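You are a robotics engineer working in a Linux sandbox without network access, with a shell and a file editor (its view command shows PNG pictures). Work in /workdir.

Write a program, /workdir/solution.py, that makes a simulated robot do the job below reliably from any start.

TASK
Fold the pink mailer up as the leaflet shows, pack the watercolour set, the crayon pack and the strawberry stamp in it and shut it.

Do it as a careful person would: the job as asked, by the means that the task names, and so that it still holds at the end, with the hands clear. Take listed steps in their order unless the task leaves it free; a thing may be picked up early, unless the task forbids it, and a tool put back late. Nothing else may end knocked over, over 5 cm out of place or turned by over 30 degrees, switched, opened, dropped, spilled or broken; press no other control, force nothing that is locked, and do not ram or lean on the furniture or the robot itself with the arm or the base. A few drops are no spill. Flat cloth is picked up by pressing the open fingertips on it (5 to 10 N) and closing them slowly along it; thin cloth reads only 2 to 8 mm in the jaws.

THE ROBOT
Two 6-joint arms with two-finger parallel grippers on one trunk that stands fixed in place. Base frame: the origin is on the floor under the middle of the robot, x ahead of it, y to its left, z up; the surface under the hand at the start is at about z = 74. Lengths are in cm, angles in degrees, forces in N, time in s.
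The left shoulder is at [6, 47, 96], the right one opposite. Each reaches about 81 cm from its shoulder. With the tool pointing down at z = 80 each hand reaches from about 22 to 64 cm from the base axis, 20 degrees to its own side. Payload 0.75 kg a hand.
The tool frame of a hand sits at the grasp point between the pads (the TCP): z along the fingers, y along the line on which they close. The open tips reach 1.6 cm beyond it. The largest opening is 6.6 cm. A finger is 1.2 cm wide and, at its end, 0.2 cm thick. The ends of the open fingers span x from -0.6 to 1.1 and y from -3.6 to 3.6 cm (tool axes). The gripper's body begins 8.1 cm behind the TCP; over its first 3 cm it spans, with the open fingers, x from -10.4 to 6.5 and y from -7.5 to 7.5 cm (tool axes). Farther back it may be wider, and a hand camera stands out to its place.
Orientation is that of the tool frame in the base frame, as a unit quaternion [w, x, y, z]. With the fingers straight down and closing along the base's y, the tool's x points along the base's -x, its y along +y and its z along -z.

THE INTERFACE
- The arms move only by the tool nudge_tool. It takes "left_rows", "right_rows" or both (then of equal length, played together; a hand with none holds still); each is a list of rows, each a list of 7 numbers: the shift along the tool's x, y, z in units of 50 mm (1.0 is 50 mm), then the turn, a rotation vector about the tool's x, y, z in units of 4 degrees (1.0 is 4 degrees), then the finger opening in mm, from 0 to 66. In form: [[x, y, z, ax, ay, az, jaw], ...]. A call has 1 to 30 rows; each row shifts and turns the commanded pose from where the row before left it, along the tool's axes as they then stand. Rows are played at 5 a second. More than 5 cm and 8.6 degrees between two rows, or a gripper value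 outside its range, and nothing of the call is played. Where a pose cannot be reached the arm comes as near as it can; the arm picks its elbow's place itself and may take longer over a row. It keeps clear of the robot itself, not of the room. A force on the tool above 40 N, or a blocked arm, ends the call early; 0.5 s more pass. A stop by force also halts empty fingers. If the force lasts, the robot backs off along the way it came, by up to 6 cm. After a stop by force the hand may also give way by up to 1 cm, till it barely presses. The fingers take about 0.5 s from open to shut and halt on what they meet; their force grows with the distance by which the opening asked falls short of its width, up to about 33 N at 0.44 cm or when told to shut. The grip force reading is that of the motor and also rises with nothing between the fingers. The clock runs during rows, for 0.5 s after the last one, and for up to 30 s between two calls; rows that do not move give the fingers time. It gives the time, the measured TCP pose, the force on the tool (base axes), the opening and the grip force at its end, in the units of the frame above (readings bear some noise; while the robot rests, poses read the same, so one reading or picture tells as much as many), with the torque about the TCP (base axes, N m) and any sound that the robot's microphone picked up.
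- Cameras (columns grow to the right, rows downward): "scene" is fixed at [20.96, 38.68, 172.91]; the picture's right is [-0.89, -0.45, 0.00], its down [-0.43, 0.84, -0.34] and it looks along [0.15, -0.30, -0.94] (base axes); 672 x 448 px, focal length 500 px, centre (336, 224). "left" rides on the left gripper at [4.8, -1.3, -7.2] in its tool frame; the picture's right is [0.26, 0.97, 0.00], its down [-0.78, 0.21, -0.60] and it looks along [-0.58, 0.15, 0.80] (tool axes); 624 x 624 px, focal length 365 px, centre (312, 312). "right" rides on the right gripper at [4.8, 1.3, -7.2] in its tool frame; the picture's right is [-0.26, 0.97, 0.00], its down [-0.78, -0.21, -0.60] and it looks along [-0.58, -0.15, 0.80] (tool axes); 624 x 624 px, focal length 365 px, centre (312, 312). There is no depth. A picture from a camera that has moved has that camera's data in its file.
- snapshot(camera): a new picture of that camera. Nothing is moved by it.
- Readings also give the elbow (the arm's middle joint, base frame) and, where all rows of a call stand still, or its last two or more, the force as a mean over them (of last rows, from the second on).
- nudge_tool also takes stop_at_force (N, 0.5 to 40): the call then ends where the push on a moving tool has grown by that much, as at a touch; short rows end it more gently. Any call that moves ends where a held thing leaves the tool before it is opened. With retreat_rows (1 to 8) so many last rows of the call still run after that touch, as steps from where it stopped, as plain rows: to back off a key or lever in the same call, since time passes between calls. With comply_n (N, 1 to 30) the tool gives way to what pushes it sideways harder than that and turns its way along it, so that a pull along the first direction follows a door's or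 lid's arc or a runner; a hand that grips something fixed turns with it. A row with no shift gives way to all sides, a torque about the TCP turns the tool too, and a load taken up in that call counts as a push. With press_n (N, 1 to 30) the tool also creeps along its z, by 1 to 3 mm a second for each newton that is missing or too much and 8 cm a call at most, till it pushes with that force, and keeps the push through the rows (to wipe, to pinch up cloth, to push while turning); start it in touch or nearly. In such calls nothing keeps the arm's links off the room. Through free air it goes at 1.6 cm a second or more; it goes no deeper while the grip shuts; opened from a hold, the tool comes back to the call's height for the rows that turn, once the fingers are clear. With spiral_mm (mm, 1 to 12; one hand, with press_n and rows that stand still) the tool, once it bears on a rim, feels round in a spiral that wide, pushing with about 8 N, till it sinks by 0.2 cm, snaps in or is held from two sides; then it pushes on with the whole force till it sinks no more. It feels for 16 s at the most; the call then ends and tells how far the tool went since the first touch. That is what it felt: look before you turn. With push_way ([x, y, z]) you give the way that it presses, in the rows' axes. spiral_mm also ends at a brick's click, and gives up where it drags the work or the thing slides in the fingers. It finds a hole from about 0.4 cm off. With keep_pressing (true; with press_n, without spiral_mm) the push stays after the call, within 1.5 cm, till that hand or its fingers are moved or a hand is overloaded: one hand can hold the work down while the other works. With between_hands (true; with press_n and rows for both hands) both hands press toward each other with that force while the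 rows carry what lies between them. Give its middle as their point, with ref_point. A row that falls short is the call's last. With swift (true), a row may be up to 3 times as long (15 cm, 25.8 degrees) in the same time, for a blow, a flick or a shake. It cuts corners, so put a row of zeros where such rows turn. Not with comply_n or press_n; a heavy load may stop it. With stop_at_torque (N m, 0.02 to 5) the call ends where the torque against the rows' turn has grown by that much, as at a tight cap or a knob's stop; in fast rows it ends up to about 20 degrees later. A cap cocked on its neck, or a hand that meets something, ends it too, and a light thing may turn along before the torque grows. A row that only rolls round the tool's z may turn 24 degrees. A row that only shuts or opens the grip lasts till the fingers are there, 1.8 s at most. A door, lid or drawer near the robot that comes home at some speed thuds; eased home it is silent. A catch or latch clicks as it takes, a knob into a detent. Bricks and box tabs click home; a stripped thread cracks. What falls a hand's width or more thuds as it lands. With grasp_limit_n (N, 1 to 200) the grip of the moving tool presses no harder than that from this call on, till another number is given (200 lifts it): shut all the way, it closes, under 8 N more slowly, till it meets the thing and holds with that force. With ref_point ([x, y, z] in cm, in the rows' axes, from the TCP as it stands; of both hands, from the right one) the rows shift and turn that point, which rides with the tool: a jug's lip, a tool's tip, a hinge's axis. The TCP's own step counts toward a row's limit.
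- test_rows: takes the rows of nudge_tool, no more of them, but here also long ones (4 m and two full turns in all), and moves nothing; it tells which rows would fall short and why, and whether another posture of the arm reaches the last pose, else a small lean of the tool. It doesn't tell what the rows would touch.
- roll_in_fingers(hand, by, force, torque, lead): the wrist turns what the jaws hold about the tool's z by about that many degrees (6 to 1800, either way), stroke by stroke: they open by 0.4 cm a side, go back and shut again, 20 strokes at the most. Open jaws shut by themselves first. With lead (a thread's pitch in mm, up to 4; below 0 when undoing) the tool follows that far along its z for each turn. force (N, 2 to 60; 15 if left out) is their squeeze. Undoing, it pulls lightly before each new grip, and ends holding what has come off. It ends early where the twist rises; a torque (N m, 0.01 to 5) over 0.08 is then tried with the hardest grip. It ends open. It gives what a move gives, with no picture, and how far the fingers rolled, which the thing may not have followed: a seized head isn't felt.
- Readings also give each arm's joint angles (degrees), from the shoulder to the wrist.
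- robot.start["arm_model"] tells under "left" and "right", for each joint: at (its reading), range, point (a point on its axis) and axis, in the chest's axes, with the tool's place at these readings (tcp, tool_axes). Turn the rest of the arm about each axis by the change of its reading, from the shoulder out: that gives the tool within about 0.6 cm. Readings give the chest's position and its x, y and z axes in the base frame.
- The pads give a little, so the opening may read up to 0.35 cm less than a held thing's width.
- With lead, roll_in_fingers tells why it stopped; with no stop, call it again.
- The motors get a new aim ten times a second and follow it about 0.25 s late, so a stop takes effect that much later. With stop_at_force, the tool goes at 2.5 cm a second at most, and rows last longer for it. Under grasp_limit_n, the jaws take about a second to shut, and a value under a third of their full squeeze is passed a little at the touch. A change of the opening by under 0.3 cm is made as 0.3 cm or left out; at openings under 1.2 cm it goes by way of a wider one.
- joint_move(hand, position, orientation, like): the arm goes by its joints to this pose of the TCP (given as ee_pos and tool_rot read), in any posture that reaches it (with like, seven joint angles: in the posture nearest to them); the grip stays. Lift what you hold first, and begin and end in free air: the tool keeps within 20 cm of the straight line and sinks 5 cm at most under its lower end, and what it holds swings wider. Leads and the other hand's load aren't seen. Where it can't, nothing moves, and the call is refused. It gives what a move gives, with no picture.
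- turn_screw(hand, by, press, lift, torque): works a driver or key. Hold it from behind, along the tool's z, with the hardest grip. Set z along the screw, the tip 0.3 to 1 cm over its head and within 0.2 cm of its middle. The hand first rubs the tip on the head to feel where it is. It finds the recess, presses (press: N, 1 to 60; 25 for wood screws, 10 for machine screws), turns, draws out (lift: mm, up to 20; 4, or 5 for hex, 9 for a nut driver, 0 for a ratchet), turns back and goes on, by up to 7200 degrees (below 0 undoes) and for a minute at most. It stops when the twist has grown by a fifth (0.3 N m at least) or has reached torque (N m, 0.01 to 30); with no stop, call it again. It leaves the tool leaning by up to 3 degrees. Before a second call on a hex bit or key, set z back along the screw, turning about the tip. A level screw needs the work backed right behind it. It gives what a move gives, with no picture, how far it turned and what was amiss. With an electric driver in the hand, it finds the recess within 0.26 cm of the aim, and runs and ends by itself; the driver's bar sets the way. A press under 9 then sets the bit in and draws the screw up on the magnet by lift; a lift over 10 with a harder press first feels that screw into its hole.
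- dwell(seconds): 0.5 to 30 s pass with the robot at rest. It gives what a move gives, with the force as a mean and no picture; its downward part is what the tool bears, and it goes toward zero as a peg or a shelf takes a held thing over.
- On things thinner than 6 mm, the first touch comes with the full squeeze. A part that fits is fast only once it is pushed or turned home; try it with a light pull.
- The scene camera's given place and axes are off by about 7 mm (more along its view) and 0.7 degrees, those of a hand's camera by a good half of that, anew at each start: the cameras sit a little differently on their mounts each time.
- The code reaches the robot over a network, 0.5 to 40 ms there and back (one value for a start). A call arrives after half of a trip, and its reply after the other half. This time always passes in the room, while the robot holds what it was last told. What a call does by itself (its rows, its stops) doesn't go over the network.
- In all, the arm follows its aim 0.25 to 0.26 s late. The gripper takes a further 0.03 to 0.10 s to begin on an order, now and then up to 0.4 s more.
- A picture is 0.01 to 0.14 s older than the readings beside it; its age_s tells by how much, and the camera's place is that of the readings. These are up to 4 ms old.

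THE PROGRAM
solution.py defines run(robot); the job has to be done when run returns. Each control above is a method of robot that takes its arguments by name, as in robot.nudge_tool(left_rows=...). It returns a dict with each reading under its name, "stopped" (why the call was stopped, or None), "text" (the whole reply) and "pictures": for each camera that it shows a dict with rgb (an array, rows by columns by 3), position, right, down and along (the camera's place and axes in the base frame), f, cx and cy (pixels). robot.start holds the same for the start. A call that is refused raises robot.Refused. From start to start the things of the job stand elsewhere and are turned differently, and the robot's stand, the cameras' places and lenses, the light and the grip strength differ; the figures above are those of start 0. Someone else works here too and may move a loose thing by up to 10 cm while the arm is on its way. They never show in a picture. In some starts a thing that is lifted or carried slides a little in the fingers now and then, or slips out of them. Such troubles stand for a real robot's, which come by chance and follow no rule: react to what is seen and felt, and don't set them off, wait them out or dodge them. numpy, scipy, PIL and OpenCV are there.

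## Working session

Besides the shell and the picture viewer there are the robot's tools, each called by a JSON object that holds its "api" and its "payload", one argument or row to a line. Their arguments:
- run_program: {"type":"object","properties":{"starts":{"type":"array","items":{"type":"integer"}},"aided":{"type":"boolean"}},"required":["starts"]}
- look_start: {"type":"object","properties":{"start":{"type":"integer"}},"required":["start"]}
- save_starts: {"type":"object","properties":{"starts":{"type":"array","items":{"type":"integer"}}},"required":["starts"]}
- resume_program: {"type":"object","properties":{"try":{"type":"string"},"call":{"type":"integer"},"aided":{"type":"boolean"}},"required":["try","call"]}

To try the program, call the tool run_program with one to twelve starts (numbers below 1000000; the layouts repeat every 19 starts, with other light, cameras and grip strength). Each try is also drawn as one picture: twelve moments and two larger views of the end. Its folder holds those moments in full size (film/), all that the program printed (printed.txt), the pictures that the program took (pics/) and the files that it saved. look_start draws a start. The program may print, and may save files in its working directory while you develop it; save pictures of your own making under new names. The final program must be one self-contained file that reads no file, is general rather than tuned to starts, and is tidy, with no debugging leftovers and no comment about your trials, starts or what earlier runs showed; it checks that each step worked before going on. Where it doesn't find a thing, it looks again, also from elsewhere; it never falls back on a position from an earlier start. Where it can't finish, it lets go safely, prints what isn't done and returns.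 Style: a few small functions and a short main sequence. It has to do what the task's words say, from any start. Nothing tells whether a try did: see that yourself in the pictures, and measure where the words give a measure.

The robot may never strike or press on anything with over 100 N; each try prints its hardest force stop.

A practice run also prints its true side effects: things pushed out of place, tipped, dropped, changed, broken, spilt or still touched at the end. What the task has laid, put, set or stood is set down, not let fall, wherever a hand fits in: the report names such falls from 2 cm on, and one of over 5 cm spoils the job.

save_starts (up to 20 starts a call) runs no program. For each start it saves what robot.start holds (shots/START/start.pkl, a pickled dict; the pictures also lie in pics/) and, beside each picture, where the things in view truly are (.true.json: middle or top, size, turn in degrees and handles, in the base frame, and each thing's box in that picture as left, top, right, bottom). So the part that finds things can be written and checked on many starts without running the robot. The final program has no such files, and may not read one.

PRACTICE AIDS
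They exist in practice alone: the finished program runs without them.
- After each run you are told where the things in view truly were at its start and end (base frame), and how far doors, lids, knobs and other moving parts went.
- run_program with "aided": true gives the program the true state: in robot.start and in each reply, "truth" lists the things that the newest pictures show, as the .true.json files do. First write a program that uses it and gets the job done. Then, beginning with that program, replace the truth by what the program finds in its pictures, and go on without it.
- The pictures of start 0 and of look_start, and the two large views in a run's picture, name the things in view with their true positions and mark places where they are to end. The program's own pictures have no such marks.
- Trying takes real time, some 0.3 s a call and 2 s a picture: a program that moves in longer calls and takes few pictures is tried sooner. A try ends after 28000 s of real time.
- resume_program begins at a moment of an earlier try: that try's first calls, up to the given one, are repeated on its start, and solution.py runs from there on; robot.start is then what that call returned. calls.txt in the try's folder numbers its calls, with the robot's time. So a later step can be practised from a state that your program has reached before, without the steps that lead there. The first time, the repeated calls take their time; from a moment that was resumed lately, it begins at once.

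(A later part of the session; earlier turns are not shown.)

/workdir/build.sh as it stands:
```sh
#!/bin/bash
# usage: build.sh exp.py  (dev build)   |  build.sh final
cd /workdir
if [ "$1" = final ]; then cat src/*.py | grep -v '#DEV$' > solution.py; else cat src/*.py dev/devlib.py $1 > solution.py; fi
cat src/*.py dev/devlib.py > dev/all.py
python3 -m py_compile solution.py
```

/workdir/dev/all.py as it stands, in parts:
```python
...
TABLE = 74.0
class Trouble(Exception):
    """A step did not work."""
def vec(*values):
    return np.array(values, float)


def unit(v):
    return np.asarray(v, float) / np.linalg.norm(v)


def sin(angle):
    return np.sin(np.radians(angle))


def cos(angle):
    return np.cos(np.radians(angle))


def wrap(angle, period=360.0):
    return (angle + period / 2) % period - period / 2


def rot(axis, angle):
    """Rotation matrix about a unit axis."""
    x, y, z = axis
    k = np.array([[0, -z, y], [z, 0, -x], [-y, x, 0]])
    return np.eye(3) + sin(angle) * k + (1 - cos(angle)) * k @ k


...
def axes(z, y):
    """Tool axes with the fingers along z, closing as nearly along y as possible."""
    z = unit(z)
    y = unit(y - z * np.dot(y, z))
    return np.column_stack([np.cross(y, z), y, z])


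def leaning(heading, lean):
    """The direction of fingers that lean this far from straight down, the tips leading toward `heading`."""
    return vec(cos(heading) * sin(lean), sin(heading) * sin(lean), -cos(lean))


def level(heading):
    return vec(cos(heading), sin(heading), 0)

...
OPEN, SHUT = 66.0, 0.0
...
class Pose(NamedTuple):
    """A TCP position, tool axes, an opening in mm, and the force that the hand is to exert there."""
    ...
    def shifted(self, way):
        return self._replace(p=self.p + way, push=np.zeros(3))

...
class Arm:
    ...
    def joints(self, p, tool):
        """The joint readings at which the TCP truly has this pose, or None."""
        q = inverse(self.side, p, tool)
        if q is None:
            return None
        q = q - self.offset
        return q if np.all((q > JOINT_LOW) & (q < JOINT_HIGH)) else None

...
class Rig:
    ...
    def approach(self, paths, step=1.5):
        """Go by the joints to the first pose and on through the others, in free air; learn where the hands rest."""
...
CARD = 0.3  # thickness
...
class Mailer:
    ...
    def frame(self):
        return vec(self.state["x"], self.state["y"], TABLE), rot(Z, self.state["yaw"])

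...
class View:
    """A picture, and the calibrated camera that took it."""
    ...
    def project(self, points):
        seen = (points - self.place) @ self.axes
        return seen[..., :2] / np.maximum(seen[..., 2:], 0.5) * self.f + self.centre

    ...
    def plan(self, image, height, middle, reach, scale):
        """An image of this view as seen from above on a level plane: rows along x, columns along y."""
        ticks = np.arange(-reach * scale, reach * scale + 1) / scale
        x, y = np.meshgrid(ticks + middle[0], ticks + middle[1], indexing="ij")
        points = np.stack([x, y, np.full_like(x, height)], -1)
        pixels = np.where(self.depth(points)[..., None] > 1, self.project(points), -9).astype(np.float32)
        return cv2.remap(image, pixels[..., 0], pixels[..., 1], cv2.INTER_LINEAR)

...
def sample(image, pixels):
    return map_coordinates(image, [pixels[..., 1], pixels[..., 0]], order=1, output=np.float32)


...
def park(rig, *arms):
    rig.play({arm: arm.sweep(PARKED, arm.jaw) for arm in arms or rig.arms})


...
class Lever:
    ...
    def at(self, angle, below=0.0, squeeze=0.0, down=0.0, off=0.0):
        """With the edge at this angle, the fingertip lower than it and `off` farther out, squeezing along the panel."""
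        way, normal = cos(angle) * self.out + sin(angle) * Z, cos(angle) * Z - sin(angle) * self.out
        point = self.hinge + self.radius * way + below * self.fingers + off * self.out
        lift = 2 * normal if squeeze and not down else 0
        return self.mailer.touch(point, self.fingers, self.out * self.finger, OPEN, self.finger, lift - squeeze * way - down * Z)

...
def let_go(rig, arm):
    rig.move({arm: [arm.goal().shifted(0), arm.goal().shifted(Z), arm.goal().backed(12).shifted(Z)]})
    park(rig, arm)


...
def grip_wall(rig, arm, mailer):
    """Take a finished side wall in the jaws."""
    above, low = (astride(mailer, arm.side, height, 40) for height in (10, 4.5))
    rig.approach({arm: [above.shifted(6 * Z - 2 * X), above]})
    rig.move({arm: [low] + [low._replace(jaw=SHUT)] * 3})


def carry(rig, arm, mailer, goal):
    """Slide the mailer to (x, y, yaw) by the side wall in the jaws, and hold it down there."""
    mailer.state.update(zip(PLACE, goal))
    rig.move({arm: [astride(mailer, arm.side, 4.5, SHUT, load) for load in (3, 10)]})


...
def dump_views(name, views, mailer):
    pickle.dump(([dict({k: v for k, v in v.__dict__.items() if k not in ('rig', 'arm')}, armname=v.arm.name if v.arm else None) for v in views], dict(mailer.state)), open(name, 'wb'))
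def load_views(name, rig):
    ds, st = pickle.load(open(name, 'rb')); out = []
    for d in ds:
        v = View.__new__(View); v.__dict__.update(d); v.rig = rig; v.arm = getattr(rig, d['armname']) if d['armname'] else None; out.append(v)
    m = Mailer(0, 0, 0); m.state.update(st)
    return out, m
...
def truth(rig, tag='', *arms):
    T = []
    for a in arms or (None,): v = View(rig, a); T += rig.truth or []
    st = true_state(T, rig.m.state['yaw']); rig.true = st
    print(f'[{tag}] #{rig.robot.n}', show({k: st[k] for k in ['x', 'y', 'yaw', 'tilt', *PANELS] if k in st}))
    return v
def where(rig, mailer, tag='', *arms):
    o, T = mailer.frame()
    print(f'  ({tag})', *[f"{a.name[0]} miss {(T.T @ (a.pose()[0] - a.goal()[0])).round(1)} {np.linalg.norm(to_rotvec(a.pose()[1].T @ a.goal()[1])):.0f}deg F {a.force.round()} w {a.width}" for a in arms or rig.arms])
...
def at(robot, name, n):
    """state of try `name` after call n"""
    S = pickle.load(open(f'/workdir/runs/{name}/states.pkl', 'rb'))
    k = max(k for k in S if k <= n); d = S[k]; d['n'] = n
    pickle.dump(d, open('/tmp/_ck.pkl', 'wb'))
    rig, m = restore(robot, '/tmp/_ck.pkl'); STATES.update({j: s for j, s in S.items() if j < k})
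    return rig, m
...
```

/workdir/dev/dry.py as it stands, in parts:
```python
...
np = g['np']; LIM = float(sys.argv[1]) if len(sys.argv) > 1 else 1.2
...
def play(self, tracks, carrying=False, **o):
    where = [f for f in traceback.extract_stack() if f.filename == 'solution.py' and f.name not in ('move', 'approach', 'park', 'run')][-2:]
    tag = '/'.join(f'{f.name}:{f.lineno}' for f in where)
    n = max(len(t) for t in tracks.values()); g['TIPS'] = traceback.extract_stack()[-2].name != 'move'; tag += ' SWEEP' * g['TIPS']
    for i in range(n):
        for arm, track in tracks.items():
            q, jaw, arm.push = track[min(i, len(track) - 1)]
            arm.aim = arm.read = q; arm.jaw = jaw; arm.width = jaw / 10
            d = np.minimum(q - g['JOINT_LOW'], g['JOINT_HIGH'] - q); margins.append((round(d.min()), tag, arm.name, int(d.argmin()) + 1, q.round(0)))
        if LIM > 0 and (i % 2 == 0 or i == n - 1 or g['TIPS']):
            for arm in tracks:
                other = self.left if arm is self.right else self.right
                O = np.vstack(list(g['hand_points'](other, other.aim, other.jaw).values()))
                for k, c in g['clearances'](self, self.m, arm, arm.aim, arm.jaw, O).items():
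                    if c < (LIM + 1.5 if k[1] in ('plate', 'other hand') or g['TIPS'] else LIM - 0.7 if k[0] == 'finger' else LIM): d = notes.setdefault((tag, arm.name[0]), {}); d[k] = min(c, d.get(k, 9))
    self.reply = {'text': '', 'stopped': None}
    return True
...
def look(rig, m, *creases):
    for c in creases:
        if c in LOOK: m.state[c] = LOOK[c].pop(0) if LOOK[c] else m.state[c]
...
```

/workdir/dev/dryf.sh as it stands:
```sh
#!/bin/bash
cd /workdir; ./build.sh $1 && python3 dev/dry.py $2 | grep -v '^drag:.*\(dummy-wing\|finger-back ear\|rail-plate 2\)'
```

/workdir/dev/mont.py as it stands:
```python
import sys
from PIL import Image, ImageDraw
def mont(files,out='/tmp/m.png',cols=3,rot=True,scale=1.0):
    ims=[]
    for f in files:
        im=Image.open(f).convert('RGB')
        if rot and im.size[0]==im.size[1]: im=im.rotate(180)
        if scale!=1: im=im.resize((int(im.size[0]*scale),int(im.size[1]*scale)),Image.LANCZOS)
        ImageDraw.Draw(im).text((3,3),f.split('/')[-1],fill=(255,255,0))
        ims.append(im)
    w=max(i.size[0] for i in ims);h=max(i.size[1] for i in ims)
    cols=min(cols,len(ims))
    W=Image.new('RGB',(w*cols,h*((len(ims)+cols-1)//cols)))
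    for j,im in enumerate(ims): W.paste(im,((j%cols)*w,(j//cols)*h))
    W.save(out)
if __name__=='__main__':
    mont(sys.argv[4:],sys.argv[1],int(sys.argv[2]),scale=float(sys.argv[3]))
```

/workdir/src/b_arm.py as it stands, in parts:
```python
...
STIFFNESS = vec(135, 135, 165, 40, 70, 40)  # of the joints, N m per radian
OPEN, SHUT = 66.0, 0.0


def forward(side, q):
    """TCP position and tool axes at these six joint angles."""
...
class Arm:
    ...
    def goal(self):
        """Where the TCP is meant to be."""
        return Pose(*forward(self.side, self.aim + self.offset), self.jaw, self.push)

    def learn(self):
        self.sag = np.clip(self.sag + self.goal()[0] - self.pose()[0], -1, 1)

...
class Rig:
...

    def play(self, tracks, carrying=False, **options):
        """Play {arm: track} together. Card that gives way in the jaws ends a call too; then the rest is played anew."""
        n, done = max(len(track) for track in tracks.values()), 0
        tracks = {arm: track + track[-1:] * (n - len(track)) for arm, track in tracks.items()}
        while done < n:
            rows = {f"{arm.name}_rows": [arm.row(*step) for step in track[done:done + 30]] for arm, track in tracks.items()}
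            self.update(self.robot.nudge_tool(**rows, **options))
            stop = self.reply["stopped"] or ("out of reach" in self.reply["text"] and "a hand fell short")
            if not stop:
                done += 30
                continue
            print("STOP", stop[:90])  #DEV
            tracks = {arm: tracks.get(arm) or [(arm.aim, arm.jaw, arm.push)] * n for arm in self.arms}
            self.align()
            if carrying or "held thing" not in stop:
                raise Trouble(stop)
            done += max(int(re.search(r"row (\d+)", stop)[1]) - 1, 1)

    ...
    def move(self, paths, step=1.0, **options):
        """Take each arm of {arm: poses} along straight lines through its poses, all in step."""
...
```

View /tmp/m.png

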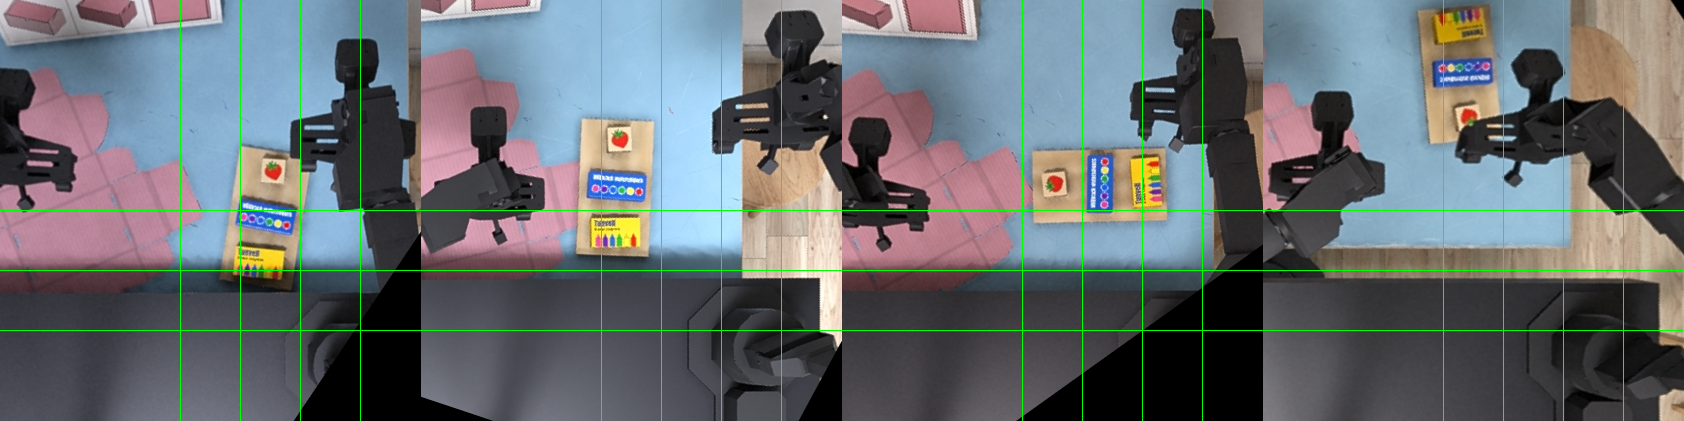

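```bash
cd /workdir; python3 - <<'E'
import sys; sys.path.insert(0,'/workdir/dev')
from search import *
import pickle
R=[]
for s in range(19):
    st=pickle.load(open(f'/workdir/shots/{s}/start.pkl','rb')); p=st['pictures']['scene']
    v=View.__new__(View); v.rgb=p['rgb']; v.f=p['f']; v.centre=vec(p['cx'],p['cy'])-.5; v.place=np.array(p['position']); v.axes=axes(p['along'],np.array(p['down']))
    im=v.plan(v.rgb,85,(18,0),30,10).astype(float)
    b=im.max(2); sat=(im.max(2)-im.min(2))
    es=[]
    for c in range(0,600,10):
        col=sat[220:380,c:c+10].mean(1)
        d=col[4:]-col[:-4]
        k=np.flatnonzero(d>0.5*d.max())
        if d.max()>12 and b[220:380,c].min()>0: es.append(18-30+(220+k[0]+3)/10)
    print(s, v.place.round(0), np.median(es).round(2), np.std(es).round(1), len(es))
    R.append((*v.place,np.median(es)))
R=np.array(R)
for sel,name in ((R[:,0]>22,'bottom'),(R[:,0]<14,'top')):
    r=R[sel]; sl=(r[:,3]-r[:,0])/(85-r[:,2]) # dx/dz
    A=np.c_[np.ones(len(r)),-sl]; sol=np.linalg.lstsq(A,r[:,3],rcond=None)[0]
    print(name,len(r),'x',sol[0].round(1),'z',(85+sol[1]).round(1), (A@sol-r[:,3]).round(1))
E
```

```text
0 [ 21.  39. 173.] 17.3 2.4 33
1 [ 31.  24. 179.] 21.4 2.7 45
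2 [ 28.  29. 174.] 18.9 1.7 53
3 [-13.   7. 209.] 16.9 1.1 60
4 [ 11. -27. 179.] 16.7 0.1 55
5 [  9.  21. 205.] 17.0 0.9 39
6 [  6. -25. 182.] 18.6 1.9 43
7 [ 16.   8. 179.] 17.0 2.5 32
8 [ 22.   6. 178.] 18.2 2.9 39
9 [ 22.   7. 181.] 18.6 0.3 36
10 [  1. -18. 211.] 20.2 1.1 59
11 [ 24.  -4. 178.] 19.0 0.3 50
12 [  7.   7. 227.] 16.3 1.1 42
13 [ 18. -31. 175.] 16.1 2.6 39
14 [ 23.  51. 157.] 21.0 1.7 34
15 [  7. -12. 179.] 16.1 0.3 51
16 [ 14.   3. 175.] 18.7 2.1 57
17 [ 25.  28. 174.] 19.8 2.5 22
18 [ 30.  30. 178.] 19.9 1.5 44
bottom 7 x 19.2 z 77.4 [-1.4  1.   1.3  0.6 -1.5 -0.1  0.1]
top 8 x 17.0 z 89.9 [ 1.3  0.6  0.3 -0.9 -2.4  1.1  1.4 -1.4]
```

```bash
cd /workdir; cat > dev/e30.py <<'E'
def run(robot):
    rig, m = at(robot, '065_start5', 324)
    left, right = rig.arms
    View(rig); T = {t['name']: t for t in rig.truth}
    views = []
    for name in ('watercolour set', 'crayon pack', 'strawberry stamp'):
        t = T[name]; c = vec(*t['centre'])
        for yaw in (t['yaw'], t['yaw'] + 180):
            tool = axes(-Z, level(yaw + 90))
            pose = Pose(c + 10 * Z + tool[:, 0] * 1.5, tool, OPEN)
            if right.joints(*pose[:2]) is None: print('no', name, yaw); continue
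            rig.approach({right: [pose.shifted(3 * Z), pose]})
            views.append(View(rig, right))
    dump_views('views.pkl', views, m)
    pose = Pose(vec(34, -32, 92), axes(-Z, X), OPEN)
    rig.approach({right: [pose, pose]})
    p0, t0 = right.told
    for z in (76, 80, 84, 88):
        for jaw in (66,):
            rows = [[*(t0.T @ (vec(30, -32, z) - p0) / 5), 0, 0, 0, jaw]] + [[*(t0.T @ (-0.5 * X) / 5), 0, 0, 0, jaw]] * 24
            r = robot.test_rows(right_rows=[[float(x) for x in r] for r in rows])
            print(z, r['text'][:400])
    park(rig, right)
E
./build.sh dev/e30.py
```

```text
(no output)
```

{"api": "resume_program", "payload": {
  "try": "065_start5",
  "call": 324,
  "aided": true
}}

```text
start 5: the program ran to its end; ended at 942 s after 30 calls; force stops 0; side effects: none; picture: runs/071_start5/film.png
truly, at the start (base frame, cm): pink mailer middle [31.0, 2.2, 74.1], turned -102.0 degrees; watercolour set middle [52.5, -29.1, 75.7], turned -86.0 degrees; pink mailer inside top [31.4, 2.2, 74.3], turned -102.0 degrees; crayon pack middle [43.7, -30.0, 75.7], turned -81.0 degrees; strawberry stamp middle [61.2, -28.2, 75.8], turned -79.0 degrees; pink mailer back wall middle [40.9, 0.1, 74.1], turned to -0.0 degrees (shut 90.0, open 0.0); pink mailer left outer wall middle [34.1, 16.2, 74.1], turned to 0.0 degrees (shut 90.0, open 0.0); pink mailer left back ear middle [43.6, 13.3, 74.1], turned to 0.0 degrees (shut 90.0, open 0.0); pink mailer front wall middle [21.2, 4.4, 74.1], turned to 0.0 degrees (shut 90.0, open 0.0); pink mailer left wall top middle [34.8, 19.8, 74.1], turned to 0.0 degrees (shut 90.0, open 0.0); pink mailer lid middle [50.5, -2.0, 74.1], turned to 0.0 degrees (shut 90.0, open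 0.0); pink mailer right outer wall middle [28.0, -11.7, 74.1], turned to 0.0 degrees (shut 90.0, open 0.0); pink mailer right back ear middle [37.9, -13.1, 74.1], turned to 0.0 degrees (shut 90.0, open 0.0); pink mailer left front ear middle [24.2, 17.5, 74.1], turned to -0.0 degrees (shut 90.0, open 0.0); pink mailer left lid wing middle [53.2, 10.0, 74.1], turned to 0.0 degrees (shut 90.0, open 0.0); pink mailer left inner wall middle [35.6, 23.4, 74.1], turned to 0.0 degrees (shut 90.0, open 0.0)
truly, at the end (base frame, cm): pink mailer middle [39.3, 0.3, 74.2], turned -89.0 degrees; watercolour set middle [52.5, -29.1, 75.7], turned -86.0 degrees; pink mailer inside top [39.7, 0.3, 74.3], turned -89.0 degrees; crayon pack middle [43.7, -30.0, 75.7], turned -81.0 degrees; strawberry stamp middle [61.2, -28.2, 75.8], turned -79.0 degrees; prize board middle [52.5, -29.1, 74.4], turned -84.0 degrees; pink mailer right lid wing middle [46.0, -11.9, 87.6], turned to 0.1 degrees (shut 90.0, open 0.0); pink mailer left lid wing middle [43.1, 10.2, 87.5], turned to 85.6 degrees (shut 90.0, open 0.0); pink mailer left wall top middle [39.1, 10.8, 80.9], turned to 94.9 degrees (shut 90.0, open 0.0); pink mailer right wall top middle [39.4, -10.2, 81.0], turned to 85.8 degrees (shut 90.0, open 0.0); pink mailer left outer wall middle [39.1, 11.1, 77.6], turned to 89.6 degrees (shut 90.0, open 0.0); pink mailer right outer wall middle [39.5, -10.6, 77.6], turned to 89.6 degrees (shut 90.0, open 0.0); pink mailer tuck flap middle [45.5, 0.4, 97.0], turned to 0.1 degrees (shut 90.0, open 0.0); pink mailer right inner wall middle [39.4, -9.9, 77.6], turned to 93.6 degrees (shut 90.0, open 0.0); pink mailer lid middle [45.8, 0.4, 87.4], turned to 2.8 degrees (shut 90.0, open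 0.0)
truly, parts that move: pink mailer back wall turns from 90 (shut) to 0 (open) degrees: -0 at the start, -0 to 89.2 on the way, 89.2 at the end; pink mailer left outer wall turns from 90 (shut) to 0 (open) degrees: 0 at the start, 0 to 89.6 on the way, 89.6 at the end; pink mailer left back ear turns from 90 (shut) to 0 (open) degrees: 0 at the start, 0 to 0 on the way, 0 at the end; pink mailer front wall turns from 90 (shut) to 0 (open) degrees: 0 at the start, 0 to 90.1 on the way, 90.1 at the end; pink mailer left wall top turns from 90 (shut) to 0 (open) degrees: 0 at the start, 0 to 94.9 on the way, 94.9 at the end; pink mailer lid turns from 90 (shut) to 0 (open) degrees: 0 at the start, 0 to 2.8 on the way, 2.8 at the end; pink mailer right outer wall turns from 90 (shut) to 0 (open) degrees: 0 at the start, 0 to 90.3 on the way, 89.6 at the end; pink mailer right back ear turns from 90 (shut) to 0 (open) degrees: 0 at the start, 0 to 0 on the way, 0 at the end
76 right hand would fall short: row 11, 12, 13, 14, 15, 16, 17, 18, 19, 20, 21, 22, 23, 24, 25 (row 11: the arm would meet the robot's body; short by 0.6 cm and 0.0 degrees; no clear posture reaches the last pose from here)
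80 right hand would fall short: row 15, 16, 17, 18, 19, 20, 21, 22, 23, 24, 25 (row 15: the arm would meet the robot's body; short by 0.8 cm and 0.0 degrees; no clear posture reaches the last pose from here)
84 right hand would fall short: row 19, 20, 21, 22, 23, 24, 25 (row 19: the arm would meet the robot's body; short by 0.8 cm and 0.0 degrees; no clear posture reaches the last pose from here; it does with the tool turned by [2.0, 30.0, 2.0] degrees about the base axes)
88 every row is in reach
```

```bash
cd /workdir; cat runs/071_start5/printed.txt | cut -c1-200; python3 dev/mont.py /tmp/m.png 3 0.8 runs/071_start5/pics/*_right.png
```

```text
76 right hand would fall short: row 11, 12, 13, 14, 15, 16, 17, 18, 19, 20, 21, 22, 23, 24, 25 (row 11: the arm would meet the robot's body; short by 0.6 cm and 0.0 degrees; no clear posture reaches t
80 right hand would fall short: row 15, 16, 17, 18, 19, 20, 21, 22, 23, 24, 25 (row 15: the arm would meet the robot's body; short by 0.8 cm and 0.0 degrees; no clear posture reaches the last pose fro
84 right hand would fall short: row 19, 20, 21, 22, 23, 24, 25 (row 19: the arm would meet the robot's body; short by 0.8 cm and 0.0 degrees; no clear posture reaches the last pose from here; it does 
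88 every row is in reach
```

View /tmp/m.png

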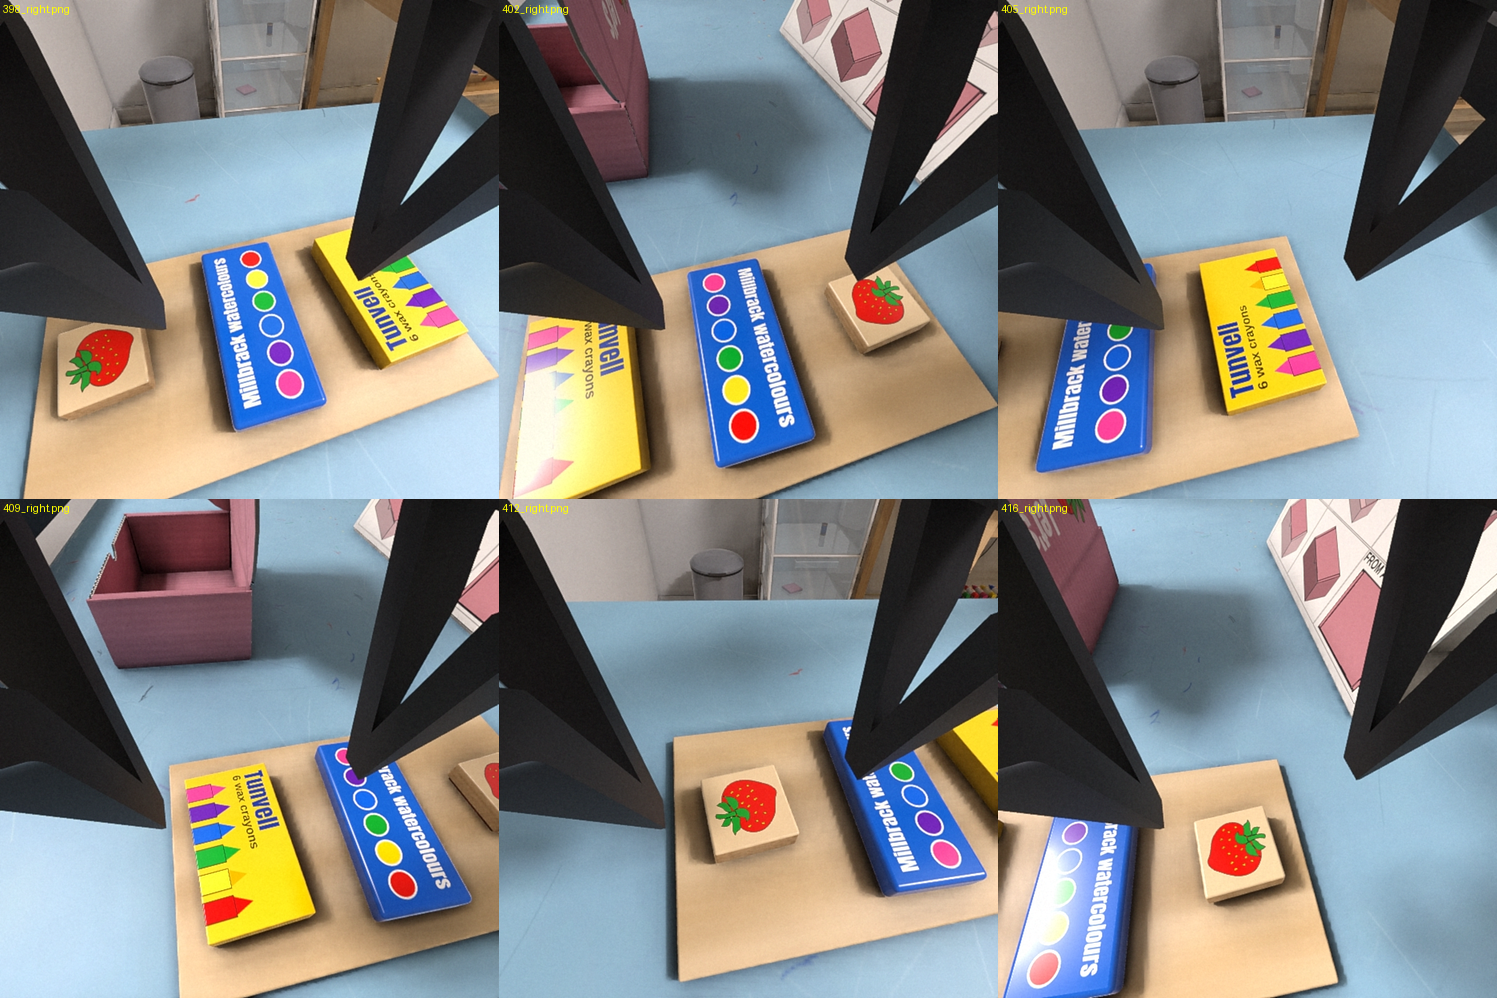

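```bash
cd /workdir; cat > src/f_pack.py <<'E'


# ---------------------------------------------------------------- packing

BOARD = TABLE + 0.9
HANDY = vec(42, -26, 0)  # where the right hand works with the most room
RED, YELLOW, GREEN, BLUE = 0, 53, 120, 218  # hues


class Thing(NamedTuple):
    name: str
    size: tuple  # length, width, height
    hue: float
    patch: tuple  # size of what shows that hue
    spot: tuple  # u, v and the heading of its length in the mailer


THINGS = (Thing("watercolour set", (11, 5, 1.6), BLUE, (11, 5, 1.6), (0, 1.2, 0)),
          Thing("crayon pack", (9.2, 5.4, 1.7), YELLOW, (9.2, 5.4, 1.7), (0, -5.1, 0)),
          Thing("strawberry stamp", (4.5, 4.5, 1.8), RED, (2.6, 2.6, 0), (-1.9, 6.4, -90)))


def hue_votes(view, hue):
    """1 where the picture is vivid in this hue, 0 on other print, glare and the robot, -1 elsewhere."""
    h, s, v = cv2.split(cv2.cvtColor(cv2.GaussianBlur(view.rgb, (0, 0), 0.6).astype(np.float32), cv2.COLOR_RGB2HSV))
    own = (np.abs(wrap(h - hue)) < (30 if hue == GREEN else 11)) & (s > 0.62) & (v > 40)
    return np.where(own, 1, np.where((s > 0.7) | (s < 0.12) | (v < 55), 0, -0.5)).astype(np.float32)


def locate(views, thing, guess, reach, headings=range(0, 180, 3), scale=8):
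    """Seek a thing round a guess at its top's middle. Gives that point, its heading and how well it matches."""
    rim = 7
    plans = [view.plan(hue_votes(view, thing.hue), guess[2], guess, reach + rim, scale) for view in views]
    box = np.array([(a, b, c) for a in (-0.5, 0.5) for b in (-0.5, 0.5) for c in (0, -1)]) * thing.patch
    best = guess, 0, 0
    for heading in headings:
        match, area = 0, 0
        for view, plan in zip(views, plans):
            rays = guess + box @ rot(Z, heading).T - view.place
            corners = view.place + rays * (guess[2] - view.place[2]) / rays[:, 2:] - guess + rim
            shape = np.zeros((2 * rim * scale + 1,) * 2, np.float32)
            cv2.fillConvexPoly(shape, cv2.convexHull(np.round(corners[:, 1::-1] * scale * 8).astype(np.int32)), 1, shift=3)
            halo = cv2.dilate(shape, np.ones((scale + 1,) * 2)) - shape
            match, area = match + cv2.matchTemplate(plan, shape - 0.5 * halo, cv2.TM_CCORR), area + shape.sum()
        _, score, _, (column, row) = cv2.minMaxLoc(match)
        if score / area > best[2]:
            best = guess + vec(row / scale - reach, column / scale - reach, 0), heading, score / area
    return best
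E
cat > dev/t2.py <<'E'
import sys; sys.path.insert(0,'/workdir/dev')
from search import *
import pickle, json, time
def sceneview(s):
    st=pickle.load(open(f'/workdir/shots/{s}/start.pkl','rb')); p=st['pictures']['scene']
    v=View.__new__(View); v.rgb=p['rgb']; v.f=p['f']; v.centre=vec(p['cx'],p['cy'])-.5; v.place=np.array(p['position']); v.axes=axes(p['along'],np.array(p['down']))
    T=json.load(open(f'/workdir/shots/{s}/pics/000_scene.true.json')); T=T if isinstance(T,list) else T['things']
    return v,{t['name']:t for t in T}
if __name__=='__main__':
  for s in range(19):
    v,T=sceneview(s); out=[]; t0=time.time()
    for th in THINGS:
        p,h,q=locate([v],th,vec(42,-20,BOARD+th.size[2]),36,range(0,180,10),3)
        t=T[th.name]; out.append(f"{np.linalg.norm(p[:2]-t['centre'][:2]):5.1f} {wrap(h-t['yaw'],180 if th.hue else 90):4.0f} {q:.2f}")
    print(s,*out,round(time.time()-t0,1),sep=' | ')
  rig,m=at(None,'065_start5',324); views,_=load_views('/workdir/runs/071_start5/views.pkl',rig); _,T=sceneview(5)
  for i,v in enumerate(views):
    th=THINGS[i//2]; t=T[th.name]; c=vec(*t['centre'][:2],BOARD+th.size[2]); t0=time.time()
    p,h,q=locate([v],th,c+(0.5,0.5,0),4)
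    R=rot(Z,t['yaw']); print(th.name,(R.T@(p-c)).round(2),wrap(h-t['yaw'],180),round(q,2),round(time.time()-t0,1))
    if i>3:
        for hue in (RED,GREEN):
            pl=v.plan(hue_votes(v,hue),c[2],c,3,20); r,k=np.nonzero(pl>0.5); print('   ',hue,len(r)/400,(R.T@vec(r.mean()/20-3,k.mean()/20-3,0)).round(2))
E
./build.sh dev/e30.py; python3 dev/t2.py
```

```text
0 |   1.1   -4 0.14 |   1.5    1 0.44 |   1.6  -31 0.51 | 0.1
1 |   1.3    7 0.06 |   1.2    2 0.46 |   0.6   30 0.45 | 0.1
2 |   0.9    5 0.15 |   0.7  -10 0.10 |   0.7  -32 0.51 | 0.1
3 |   2.1    3 0.41 |   2.0   -2 0.55 |   1.9  -24 0.68 | 0.1
4 |   1.3   -9 0.16 |   1.0   -4 0.50 |   0.9  -16 0.61 | 0.1
5 |   0.9    6 0.22 |   0.7    1 0.44 |   1.2  -21 0.58 | 0.1
6 |   1.6    7 0.19 |   1.4    2 0.47 |   0.8   30 0.56 | 0.1
7 |   1.0    1 0.21 |   0.5    6 0.44 |   0.9   -6 0.53 | 0.1
8 |   0.9    2 0.16 |   0.6   -3 0.46 |   0.5  -15 0.51 | 0.1
9 |   1.7   -1 0.18 |   2.0   -6 0.22 |   1.2  -28 0.58 | 0.1
10 |   3.1   -1 0.28 |   2.6   -6 0.50 |   2.3  -38 0.61 | 0.1
11 |   1.6   -2 0.39 |   1.4    3 0.43 |   1.4  -19 0.67 | 0.1
12 |   1.5    6 0.31 |   1.5    1 0.47 |   1.7  -11 0.59 | 0.1
13 |   1.6    1 0.17 |   1.6   -4 0.42 |   1.9   -6 0.54 | 0.1
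14 |   2.4    0 0.17 |  15.2   15 0.03 |   3.0   23 0.26 | 0.1
15 |   0.7   -6 0.09 |   1.0   -1 0.44 |   1.2  -43 0.53 | 0.1
16 |   1.8   -6 0.20 |   1.9   -1 0.42 |   1.3   37 0.57 | 0.1
17 |   1.8    1 0.13 |   1.8   -4 0.53 |   1.7  -26 0.54 | 0.1
18 |   1.4   -3 0.21 |   1.4    2 0.31 |   0.4   10 0.58 | 0.1
watercolour set [ 0.47 -0.41  0.  ] -1.0 0.5 0.1
watercolour set [ 0.46 -0.53  0.  ] 2.0 0.49 0.1
crayon pack [ 0.19 -0.41  0.  ] 0.0 0.64 0.1
crayon pack [ 0.44 -0.45  0.  ] 0.0 0.59 0.1
strawberry stamp [ 0.4  -0.59  0.  ] -29.0 0.77 0.1
    0 4.94 [ 0.49 -0.82  0.  ]
    120 1.2475 [0.08 0.44 0.  ]
strawberry stamp [ 0.59 -0.88  0.  ] -65.0 0.76 0.1
    0 5.0275 [ 0.52 -0.88  0.  ]
    120 1.14 [0.1  0.32 0.  ]
```

```bash
cd /workdir; python3 - <<'E'
import re
s=open('src/f_pack.py').read()
a=s.index('def hue_votes'); 
s=s[:a]+'''def hue_plan(view, hue, middle, reach, scale):
    """Seen from above at the height of `middle`: 1 on what has this hue, 0 on other print, glare and the robot, else below 0."""
    h, s, v = cv2.split(cv2.cvtColor(view.plan(view.rgb, middle[2], middle, reach, scale).astype(np.float32), cv2.COLOR_RGB2HSV))
    own = (np.abs(wrap(h - hue)) < (30 if hue == GREEN else 10)) & (s > 0.6) & (v > 40)
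    own = cv2.morphologyEx(own.astype(np.uint8), cv2.MORPH_CLOSE, np.ones((int(0.8 * scale) * 2 + 1,) * 2))
    return np.where(own, 1, np.where((s > 0.7) | (s < 0.12) | (v < 55), 0, -0.5)).astype(np.float32)


'''+s[s.index('def locate'):].replace('view.plan(hue_votes(view, thing.hue), guess[2], guess, reach + rim, scale)','hue_plan(view, thing.hue, guess, reach + rim, scale)')
open('src/f_pack.py','w').write(s)
s=open('dev/t2.py').read()
s=s.replace("v.plan(hue_votes(v,hue),c[2],c,3,20)","hue_plan(v,hue,c,3,20)")
s=s.replace("""        t=T[th.name]; out.append(""","""        t=T[th.name]; import copy; w=copy.copy(v); w.rgb=v.rgb.copy(); b=T['prize board']['box'] if 'prize board' in T else T['watercolour set']['box']+np.array([-45,-45,45,45]); w.rgb[max(b[1],0):b[3],max(b[0],0):b[2]]=0
        out.append(f"({locate([w],th,vec(42,-20,BOARD+th.size[2]),36,range(0,180,10),3)[2]:.2f})"+""")
open('dev/t2.py','w').write(s)
E
./build.sh dev/e30.py; python3 dev/t2.py
```

```text
0 | (0.05)  1.3    6 0.63 | (0.05)  1.5    1 0.56 | (0.12)  1.6  -31 0.52 | 0.2
1 | (0.04)  1.3    7 0.56 | (0.04)  1.2    2 0.52 | (0.15)  0.6   30 0.41 | 0.2
2 | (0.05)  0.8    5 0.73 | (0.05)  0.7  -10 0.19 | (0.16)  0.4   18 0.49 | 0.2
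3 | (0.04)  1.8    3 0.89 | (0.04)  2.0   -2 0.75 | (0.15)  1.9  -24 0.71 | 0.2
4 | (0.04)  1.3   11 0.72 | (0.04)  1.0   -4 0.72 | (0.15)  0.9   34 0.62 | 0.2
5 | (0.05)  0.9    6 0.76 | (0.05)  0.8    1 0.65 | (0.14)  1.2  -21 0.57 | 0.2
6 | (0.05)  1.6    7 0.79 | (0.05)  1.4    2 0.66 | (0.16)  0.8   30 0.58 | 0.2
7 | (0.04)  1.0    1 0.67 | (0.05)  0.5   -4 0.69 | (0.15)  1.2   24 0.52 | 0.2
8 | (0.05)  0.4    2 0.76 | (0.05)  0.6   -3 0.64 | (0.14)  0.5  -15 0.49 | 0.2
9 | (0.05)  1.7   -1 0.67 | (0.05)  1.6   -6 0.32 | (0.14)  1.2  -28 0.58 | 0.2
10 | (0.04)  2.4   -1 0.83 | (0.04)  2.6   -6 0.69 | (0.14)  2.3  -18 0.62 | 0.2
11 | (0.05)  1.2   -2 0.87 | (0.06)  1.4    3 0.73 | (0.13)  1.4  -19 0.69 | 0.2
12 | (0.04)  1.5    6 0.81 | (0.04)  1.5    1 0.72 | (0.14)  1.7   19 0.62 | 0.2
13 | (0.04)  1.4    1 0.76 | (0.04)  1.3   -4 0.67 | (0.14)  1.9   -6 0.60 | 0.2
14 | (0.04)  2.4    0 0.54 | (0.04) 50.6   35 0.03 | (0.13)  3.0   33 0.28 | 0.2
15 | (0.04)  1.0    4 0.69 | (0.04)  1.0   -1 0.72 | (0.13)  1.2  -43 0.52 | 0.2
16 | (0.05)  1.8   -6 0.79 | (0.05)  1.5   -1 0.65 | (0.15)  1.6  -13 0.62 | 0.2
17 | (0.04)  1.8    1 0.77 | (0.04)  2.0   -4 0.72 | (0.16)  1.7  -26 0.51 | 0.2
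18 | (0.04)  1.1   -3 0.74 | (0.04)  1.1    2 0.53 | (0.13)  0.9  -20 0.57 | 0.2
watercolour set [ 0.47 -0.41  0.  ] -1.0 0.89 0.1
watercolour set [ 0.59 -0.54  0.  ] 2.0 0.89 0.1
crayon pack [ 0.19 -0.41  0.  ] 0.0 0.95 0.1
crayon pack [ 0.42 -0.57  0.  ] 0.0 0.92 0.1
strawberry stamp [ 0.52 -0.61  0.  ] -41.0 0.92 0.1
    0 5.9675 [ 0.47 -0.73  0.  ]
    120 1.8025 [0.08 0.5  0.  ]
strawberry stamp [ 0.59 -0.88  0.  ] -65.0 0.92 0.1
    0 5.97 [ 0.49 -0.8   0.  ]
    120 1.6925 [0.12 0.41 0.  ]
```

```bash
cd /workdir; cat >> src/f_pack.py <<'E'


def find(rig, thing):
    """Where a thing lies, roughly: the scene camera looks first, then the right hand's from several places."""
    arm = rig.right
    for place in (None, (34, -24), (34, -40), (48, -32), (46, -18), (30, -8)):
        if place:
            rig.approach({arm: [Pose(vec(*place, 104), axes(leaning(0, 25), Y), OPEN)] * 2})
        top, heading, match = locate([View(rig, place and arm)], thing, vec(42, -15, BOARD + thing.size[2]), 40,
                                     range(0, 180, 10), 3)
        print("find", thing.name, top.round(1), heading, round(match, 2))  #DEV
        if match > 0.28:
            return top, heading
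    raise Trouble(f"the {thing.name} isn't in view")


def inspect(views, thing, top):
    """From close by: the middle of the thing's top and its heading, or None where it isn't there."""
    top, heading, match = locate(views, thing, top, 4)
    print("inspect", top.round(2), heading, round(match, 2))  #DEV
    if match < 0.55:
        return None
    if thing.hue == RED:  # the berry is printed off the middle and askew; its leaves tell how
        berry, leaves = (np.argwhere(hue_plan(views[-1], hue, top, 2.5, 10) > 0.5) / 10 - 2.5 for hue in (RED, GREEN))
        if len(leaves) > 30:
            way = leaves.mean(0) - berry.mean(0)
            top, heading = top + vec(*berry.mean(0) + 0.28 * way, 0), np.degrees(np.arctan2(way[1], way[0])) - 109
    beside = top + np.outer((-1, 1), level(heading + 90)) * (thing.size[1] / 2 + 0.9) - thing.size[2] * Z
    red, _, blue = (sample(views[-1].rgb[..., i], views[-1].project(beside)) for i in range(3))
    return vec(*top[:2], (TABLE if np.all(blue > red) else BOARD) + thing.size[2]), heading


def holding(foot, heading, jaw):
    """The upright pose that holds a thing whose underside has its middle at `foot`."""
    return Pose(foot + 1.85 * Z - 0.7 * level(heading), axes(-Z, level(heading - 90)), jaw)


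def grasp_heading(arm, thing, top, heading):
    """The best way round for the hand to take a thing, clear of the robot and the mailer; None if there is none."""
    options = []
    for turned in heading + np.arange(0, 360, 90 if thing.size[0] == thing.size[1] else 180):
        pose = holding(top - thing.size[2] * Z, turned, OPEN)
        q, body = arm.joints(*pose[:2]), pose.p + HAND_OUTLINE @ pose.tool.T
        if q is not None and abs(q[5]) < 160 and body[:, 0].min() > CHEST + 1 and np.hypot(*pose.p[:2] - (6, -47)) < 56.5:
            options.append((body[:, 1].max(), turned))
    return min(options)[1] if options else None


def drag_closer(rig, arm, thing, top, heading):
    """Draw a thing, with the fingertips on its top, to where the hand can take it."""
    way = unit((HANDY - top) * (1, 1, 0))
    distance = next(d for d in range(2, 40) if d == 39 or grasp_heading(arm, thing, top + way * d, heading) is not None)
    fingers = axes(-cos(28) * Z - sin(28) * way, np.cross(way, Z))
    start = Pose(top - 1.3 * fingers[:, 2], fingers, 25, -4 * Z)
    rig.approach({arm: [start.shifted(12 * Z), start.shifted(1.5 * Z)]})
    rig.move({arm: [start.shifted(0), start, start._replace(p=start.p + way * (distance + 2))]}, 0.5)
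    let_go(rig, arm)


def pick(rig, arm, thing):
    """Find a thing, take it and lift it. Tells whether it is in the jaws."""
    top, heading = find(rig, thing)
    turned = grasp_heading(arm, thing, top, heading)
    if turned is None:
        return drag_closer(rig, arm, thing, top, heading)
    grip, views = holding(top - thing.size[2] * Z, turned, OPEN), []
    for height, aside in ((14, -1), (7, 2)):
        rig.approach({arm: [grip.shifted(height * Z + aside * level(turned))] * 2})
        views.append(View(rig, arm))
    seen = inspect(views, thing, top)
    if seen is None:
        return park(rig, arm)
    top, heading = seen
    turned += wrap(heading - turned, 90 if thing.size[0] == thing.size[1] else 180)
    grip = holding(top - thing.size[2] * Z, turned, OPEN)
    rig.move({arm: [grip.shifted(5 * Z), grip.shifted(2.5 * Z)]})
    arm.learn()
    rig.move({arm: [grip]}, 0.5)
    truth(rig, "around", arm); where(rig, rig.m, "", arm)  #DEV
    rig.move({arm: [grip._replace(jaw=SHUT)] * 3})
    held = abs(arm.width - thing.size[1]) < 0.5
    print("width", arm.width)  #DEV
    lifted = grip._replace(jaw=SHUT if held else OPEN)
    rig.move({arm: [lifted, lifted.shifted(8 * Z)]})
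    return held


def put(rig, arm, mailer, thing):
    """Set the thing in the jaws down on its spot in the mailer. Tells whether it got there."""
    origin, turn = mailer.frame()
    u, v, heading = thing.spot + vec(0, 0, mailer.state["yaw"])

    def at(u, v, height, slid=0.0, jaw=SHUT):
        return holding(origin + turn @ vec(u, v, height) - slid * level(heading), heading, jaw)

    rig.approach({arm: [at(-7, -24, 9), at(u - 2, v, 9), at(u, v, 8.5)]})
    p, _ = arm.pose()
    expected = p + 0.7 * level(heading) + (thing.size[2] - 1.85) * Z
    top, _, match = locate([View(rig, arm)], thing, expected, 2.5, [heading])
    slid = (top - expected) @ level(heading) if match > 0.3 and thing.hue != RED else 0
    print("in hand", (top - expected).round(2), round(slid, 2), round(match, 2), arm.width)  #DEV
    if arm.width < thing.size[1] - 0.5:
        return False
    rig.move({arm: [at(u, v, 8, slid), at(u, v, 3, slid), at(u, v, CARD - 0.15, slid)]}, 0.5)
    truth(rig, "down", arm); where(rig, mailer, "", arm)  #DEV
    jaw = 10 * arm.width + 9
    rig.move({arm: [at(u, v, CARD, slid, jaw)] * 3 + [at(u, v, 8, slid, jaw), at(u - 2, v, 14, slid, jaw)]})
    truth(rig, "left", arm)  #DEV
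    return True


def pack(rig, mailer, thing):
    arm = rig.right
    for _ in range(6):
        if pick(rig, arm, thing) and put(rig, arm, mailer, thing):
            return park(rig, arm)
        park(rig, arm)
    raise Trouble(f"the {thing.name} isn't packed")
E
python3 - <<'E'
s=open('/workdir/src/b_arm.py').read()
s=s.replace('''OPEN, SHUT = 66.0, 0.0
''','''OPEN, SHUT = 66.0, 0.0
HAND_OUTLINE = np.array([(x, y * s, 0) for x, y in ((6.5, 3), (2.3, 7.5), (-2.3, 7.5), (-10.4, 2.6)) for s in (1, -1)])
CHEST = 17.8  # x of the robot's front
''')
s=s.replace('def play(self, tracks, carrying=False, **options):','def play(self, tracks, **options):').replace('if carrying or "held thing"','if "held thing"')
open('/workdir/src/b_arm.py','w').write(s)
E
cat > dev/e31.py <<'E'
def items(rig, m):
    o, T = m.frame()
    for t in rig.truth or []:
        if t['name'] in [x.name for x in THINGS]: print('   ', t['name'], (T.T @ (t['centre'] - o)).round(1), wrap(t['yaw'] - m.state['yaw'], 180).round(), t['tilt'])
def move_box(rig, m, goal):
    right = rig.right
    grip_wall(rig, right, m)
    carry(rig, right, m, goal)
    rig.move({right: [right.goal().shifted(0)._replace(jaw=40)] * 3 + [right.goal().shifted(12 * Z - 2 * X)._replace(jaw=40)]})
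    park(rig, right)
    look(rig, m)
def run(robot):
    rig, m = at(robot, '065_start5', 324)
    left, right = rig.arms
    move_box(rig, m, (34, -1, 35))
    for thing in THINGS:
        pack(rig, m, thing)
        items(rig, m)
    move_box(rig, m, (39, 0, 0))
    items(rig, m)
_T = {'w': (52.5, -29.1, -86), 'c': (43.7, -30, -81), 's': (59, -28.2, -79)}
class _V:
    def __init__(s, *a): pass
def _find(rig, th): x, y, h = _T[th.name[0]]; return vec(x, y, 76.5), h
DRY_STUBS = dict(View=_V, find=_find, inspect=lambda v, th, top: _find(None, th), locate=lambda v, th, g, *a: (g, 0, 1), items=lambda *a: None)
E
sed -i 's/arm.width = jaw \/ 10/arm.width = jaw \/ 10 or g.get("DRY_WIDTH", 4.98)/' dev/dry.py
dev/dryf.sh dev/e31.py
```

```text
  File "solution.py", line 1098, in pack
    if pick(rig, arm, thing) and put(rig, arm, mailer, thing):
  File "solution.py", line 1079, in put
    rig.approach({arm: [at(-7, -24, 9), at(u - 2, v, 9), at(u, v, 8.5)]})
  File "solution.py", line 274, in approach
    self.play({arm: arm.sweep(arm.reach(*poses[0][:2]), poses[0].jaw) for arm, poses in paths.items()})
  File "solution.py", line 210, in reach
    raise Trouble(f"the {self.name} hand can't reach {np.round(p, 1)}")
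sol.Trouble: the right hand can't reach [ 41.5 -25.1  84.8]

move_box:1293/grip_wall:917 SWEEP r rail-tuck 2.0; cam-tuck 2.0
move_box:1296 SWEEP r cam-tuck 2.3
```

```bash
cd /workdir; python3 - <<'E'
s=open('/workdir/src/f_pack.py').read()
s=s.replace("rig.approach({arm: [at(-7, -24, 9), at(u - 2, v, 9), at(u, v, 8.5)]})","rig.approach({arm: [holding(vec(36, -24, TABLE + 9), thing.spot[2], SHUT), at(u - 2, v, 9), at(u, v, 8.5)]})")
open('/workdir/src/f_pack.py','w').write(s)
E
sed -i 's/(34, -1, 35)/(32, 0, 25)/' dev/e31.py; dev/dryf.sh dev/e31.py
```

```text
dry ok; least margin (9, 'pack:1098/put:1087', 'right', 2, array([ 67.,  58.,  52.,   3.,  68., -46.]))
move_box:1293/grip_wall:917 SWEEP r rail-tuck 2.0; cam-tuck 2.0
move_box:1294/carry:924 r cam-lid 0.1; cam-wing R 0.0
move_box:1296 SWEEP r cam-tuck 2.0; rail-tuck 2.3
pack:1098/put:1079 r cam-lid 0.4; cam-tuck 0.3; rail-wing L 0.3; rail-lid 0.6; rail-tuck 0.5
pack:1098/put:1087 r cam-lid 0.4; cam-tuck 0.3; dummy-plate 0.8; rail-lid 0.6; rail-tuck 0.5; rail-wing L 0.3; dummy-wing L 0.0; rail-plate 0.0; wrist-wing L 0.0
pack:1098/put:1090 r cam-lid 0.4; dummy-plate 0.8; cam-tuck 0.4; rail-plate 0.0; rail-lid 0.6; rail-wing L 0.3; dummy-wing L 0.0; wrist-wing L 0.0; finger-plate 2.3; finger-front 0.4; rail-tuck 0.6
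pack:1099 SWEEP r cam-tuck 0.0; rail-tuck 0.0; finger-tuck 0.0; finger-lid 1.5; tip-lid 0.3; tip-tuck 0.1; finger-wing R 2.6; tip-wing R 0.5; dummy-tuck 0.9
pack:1098/put:1079 SWEEP r dummy-wing R 2.4
```

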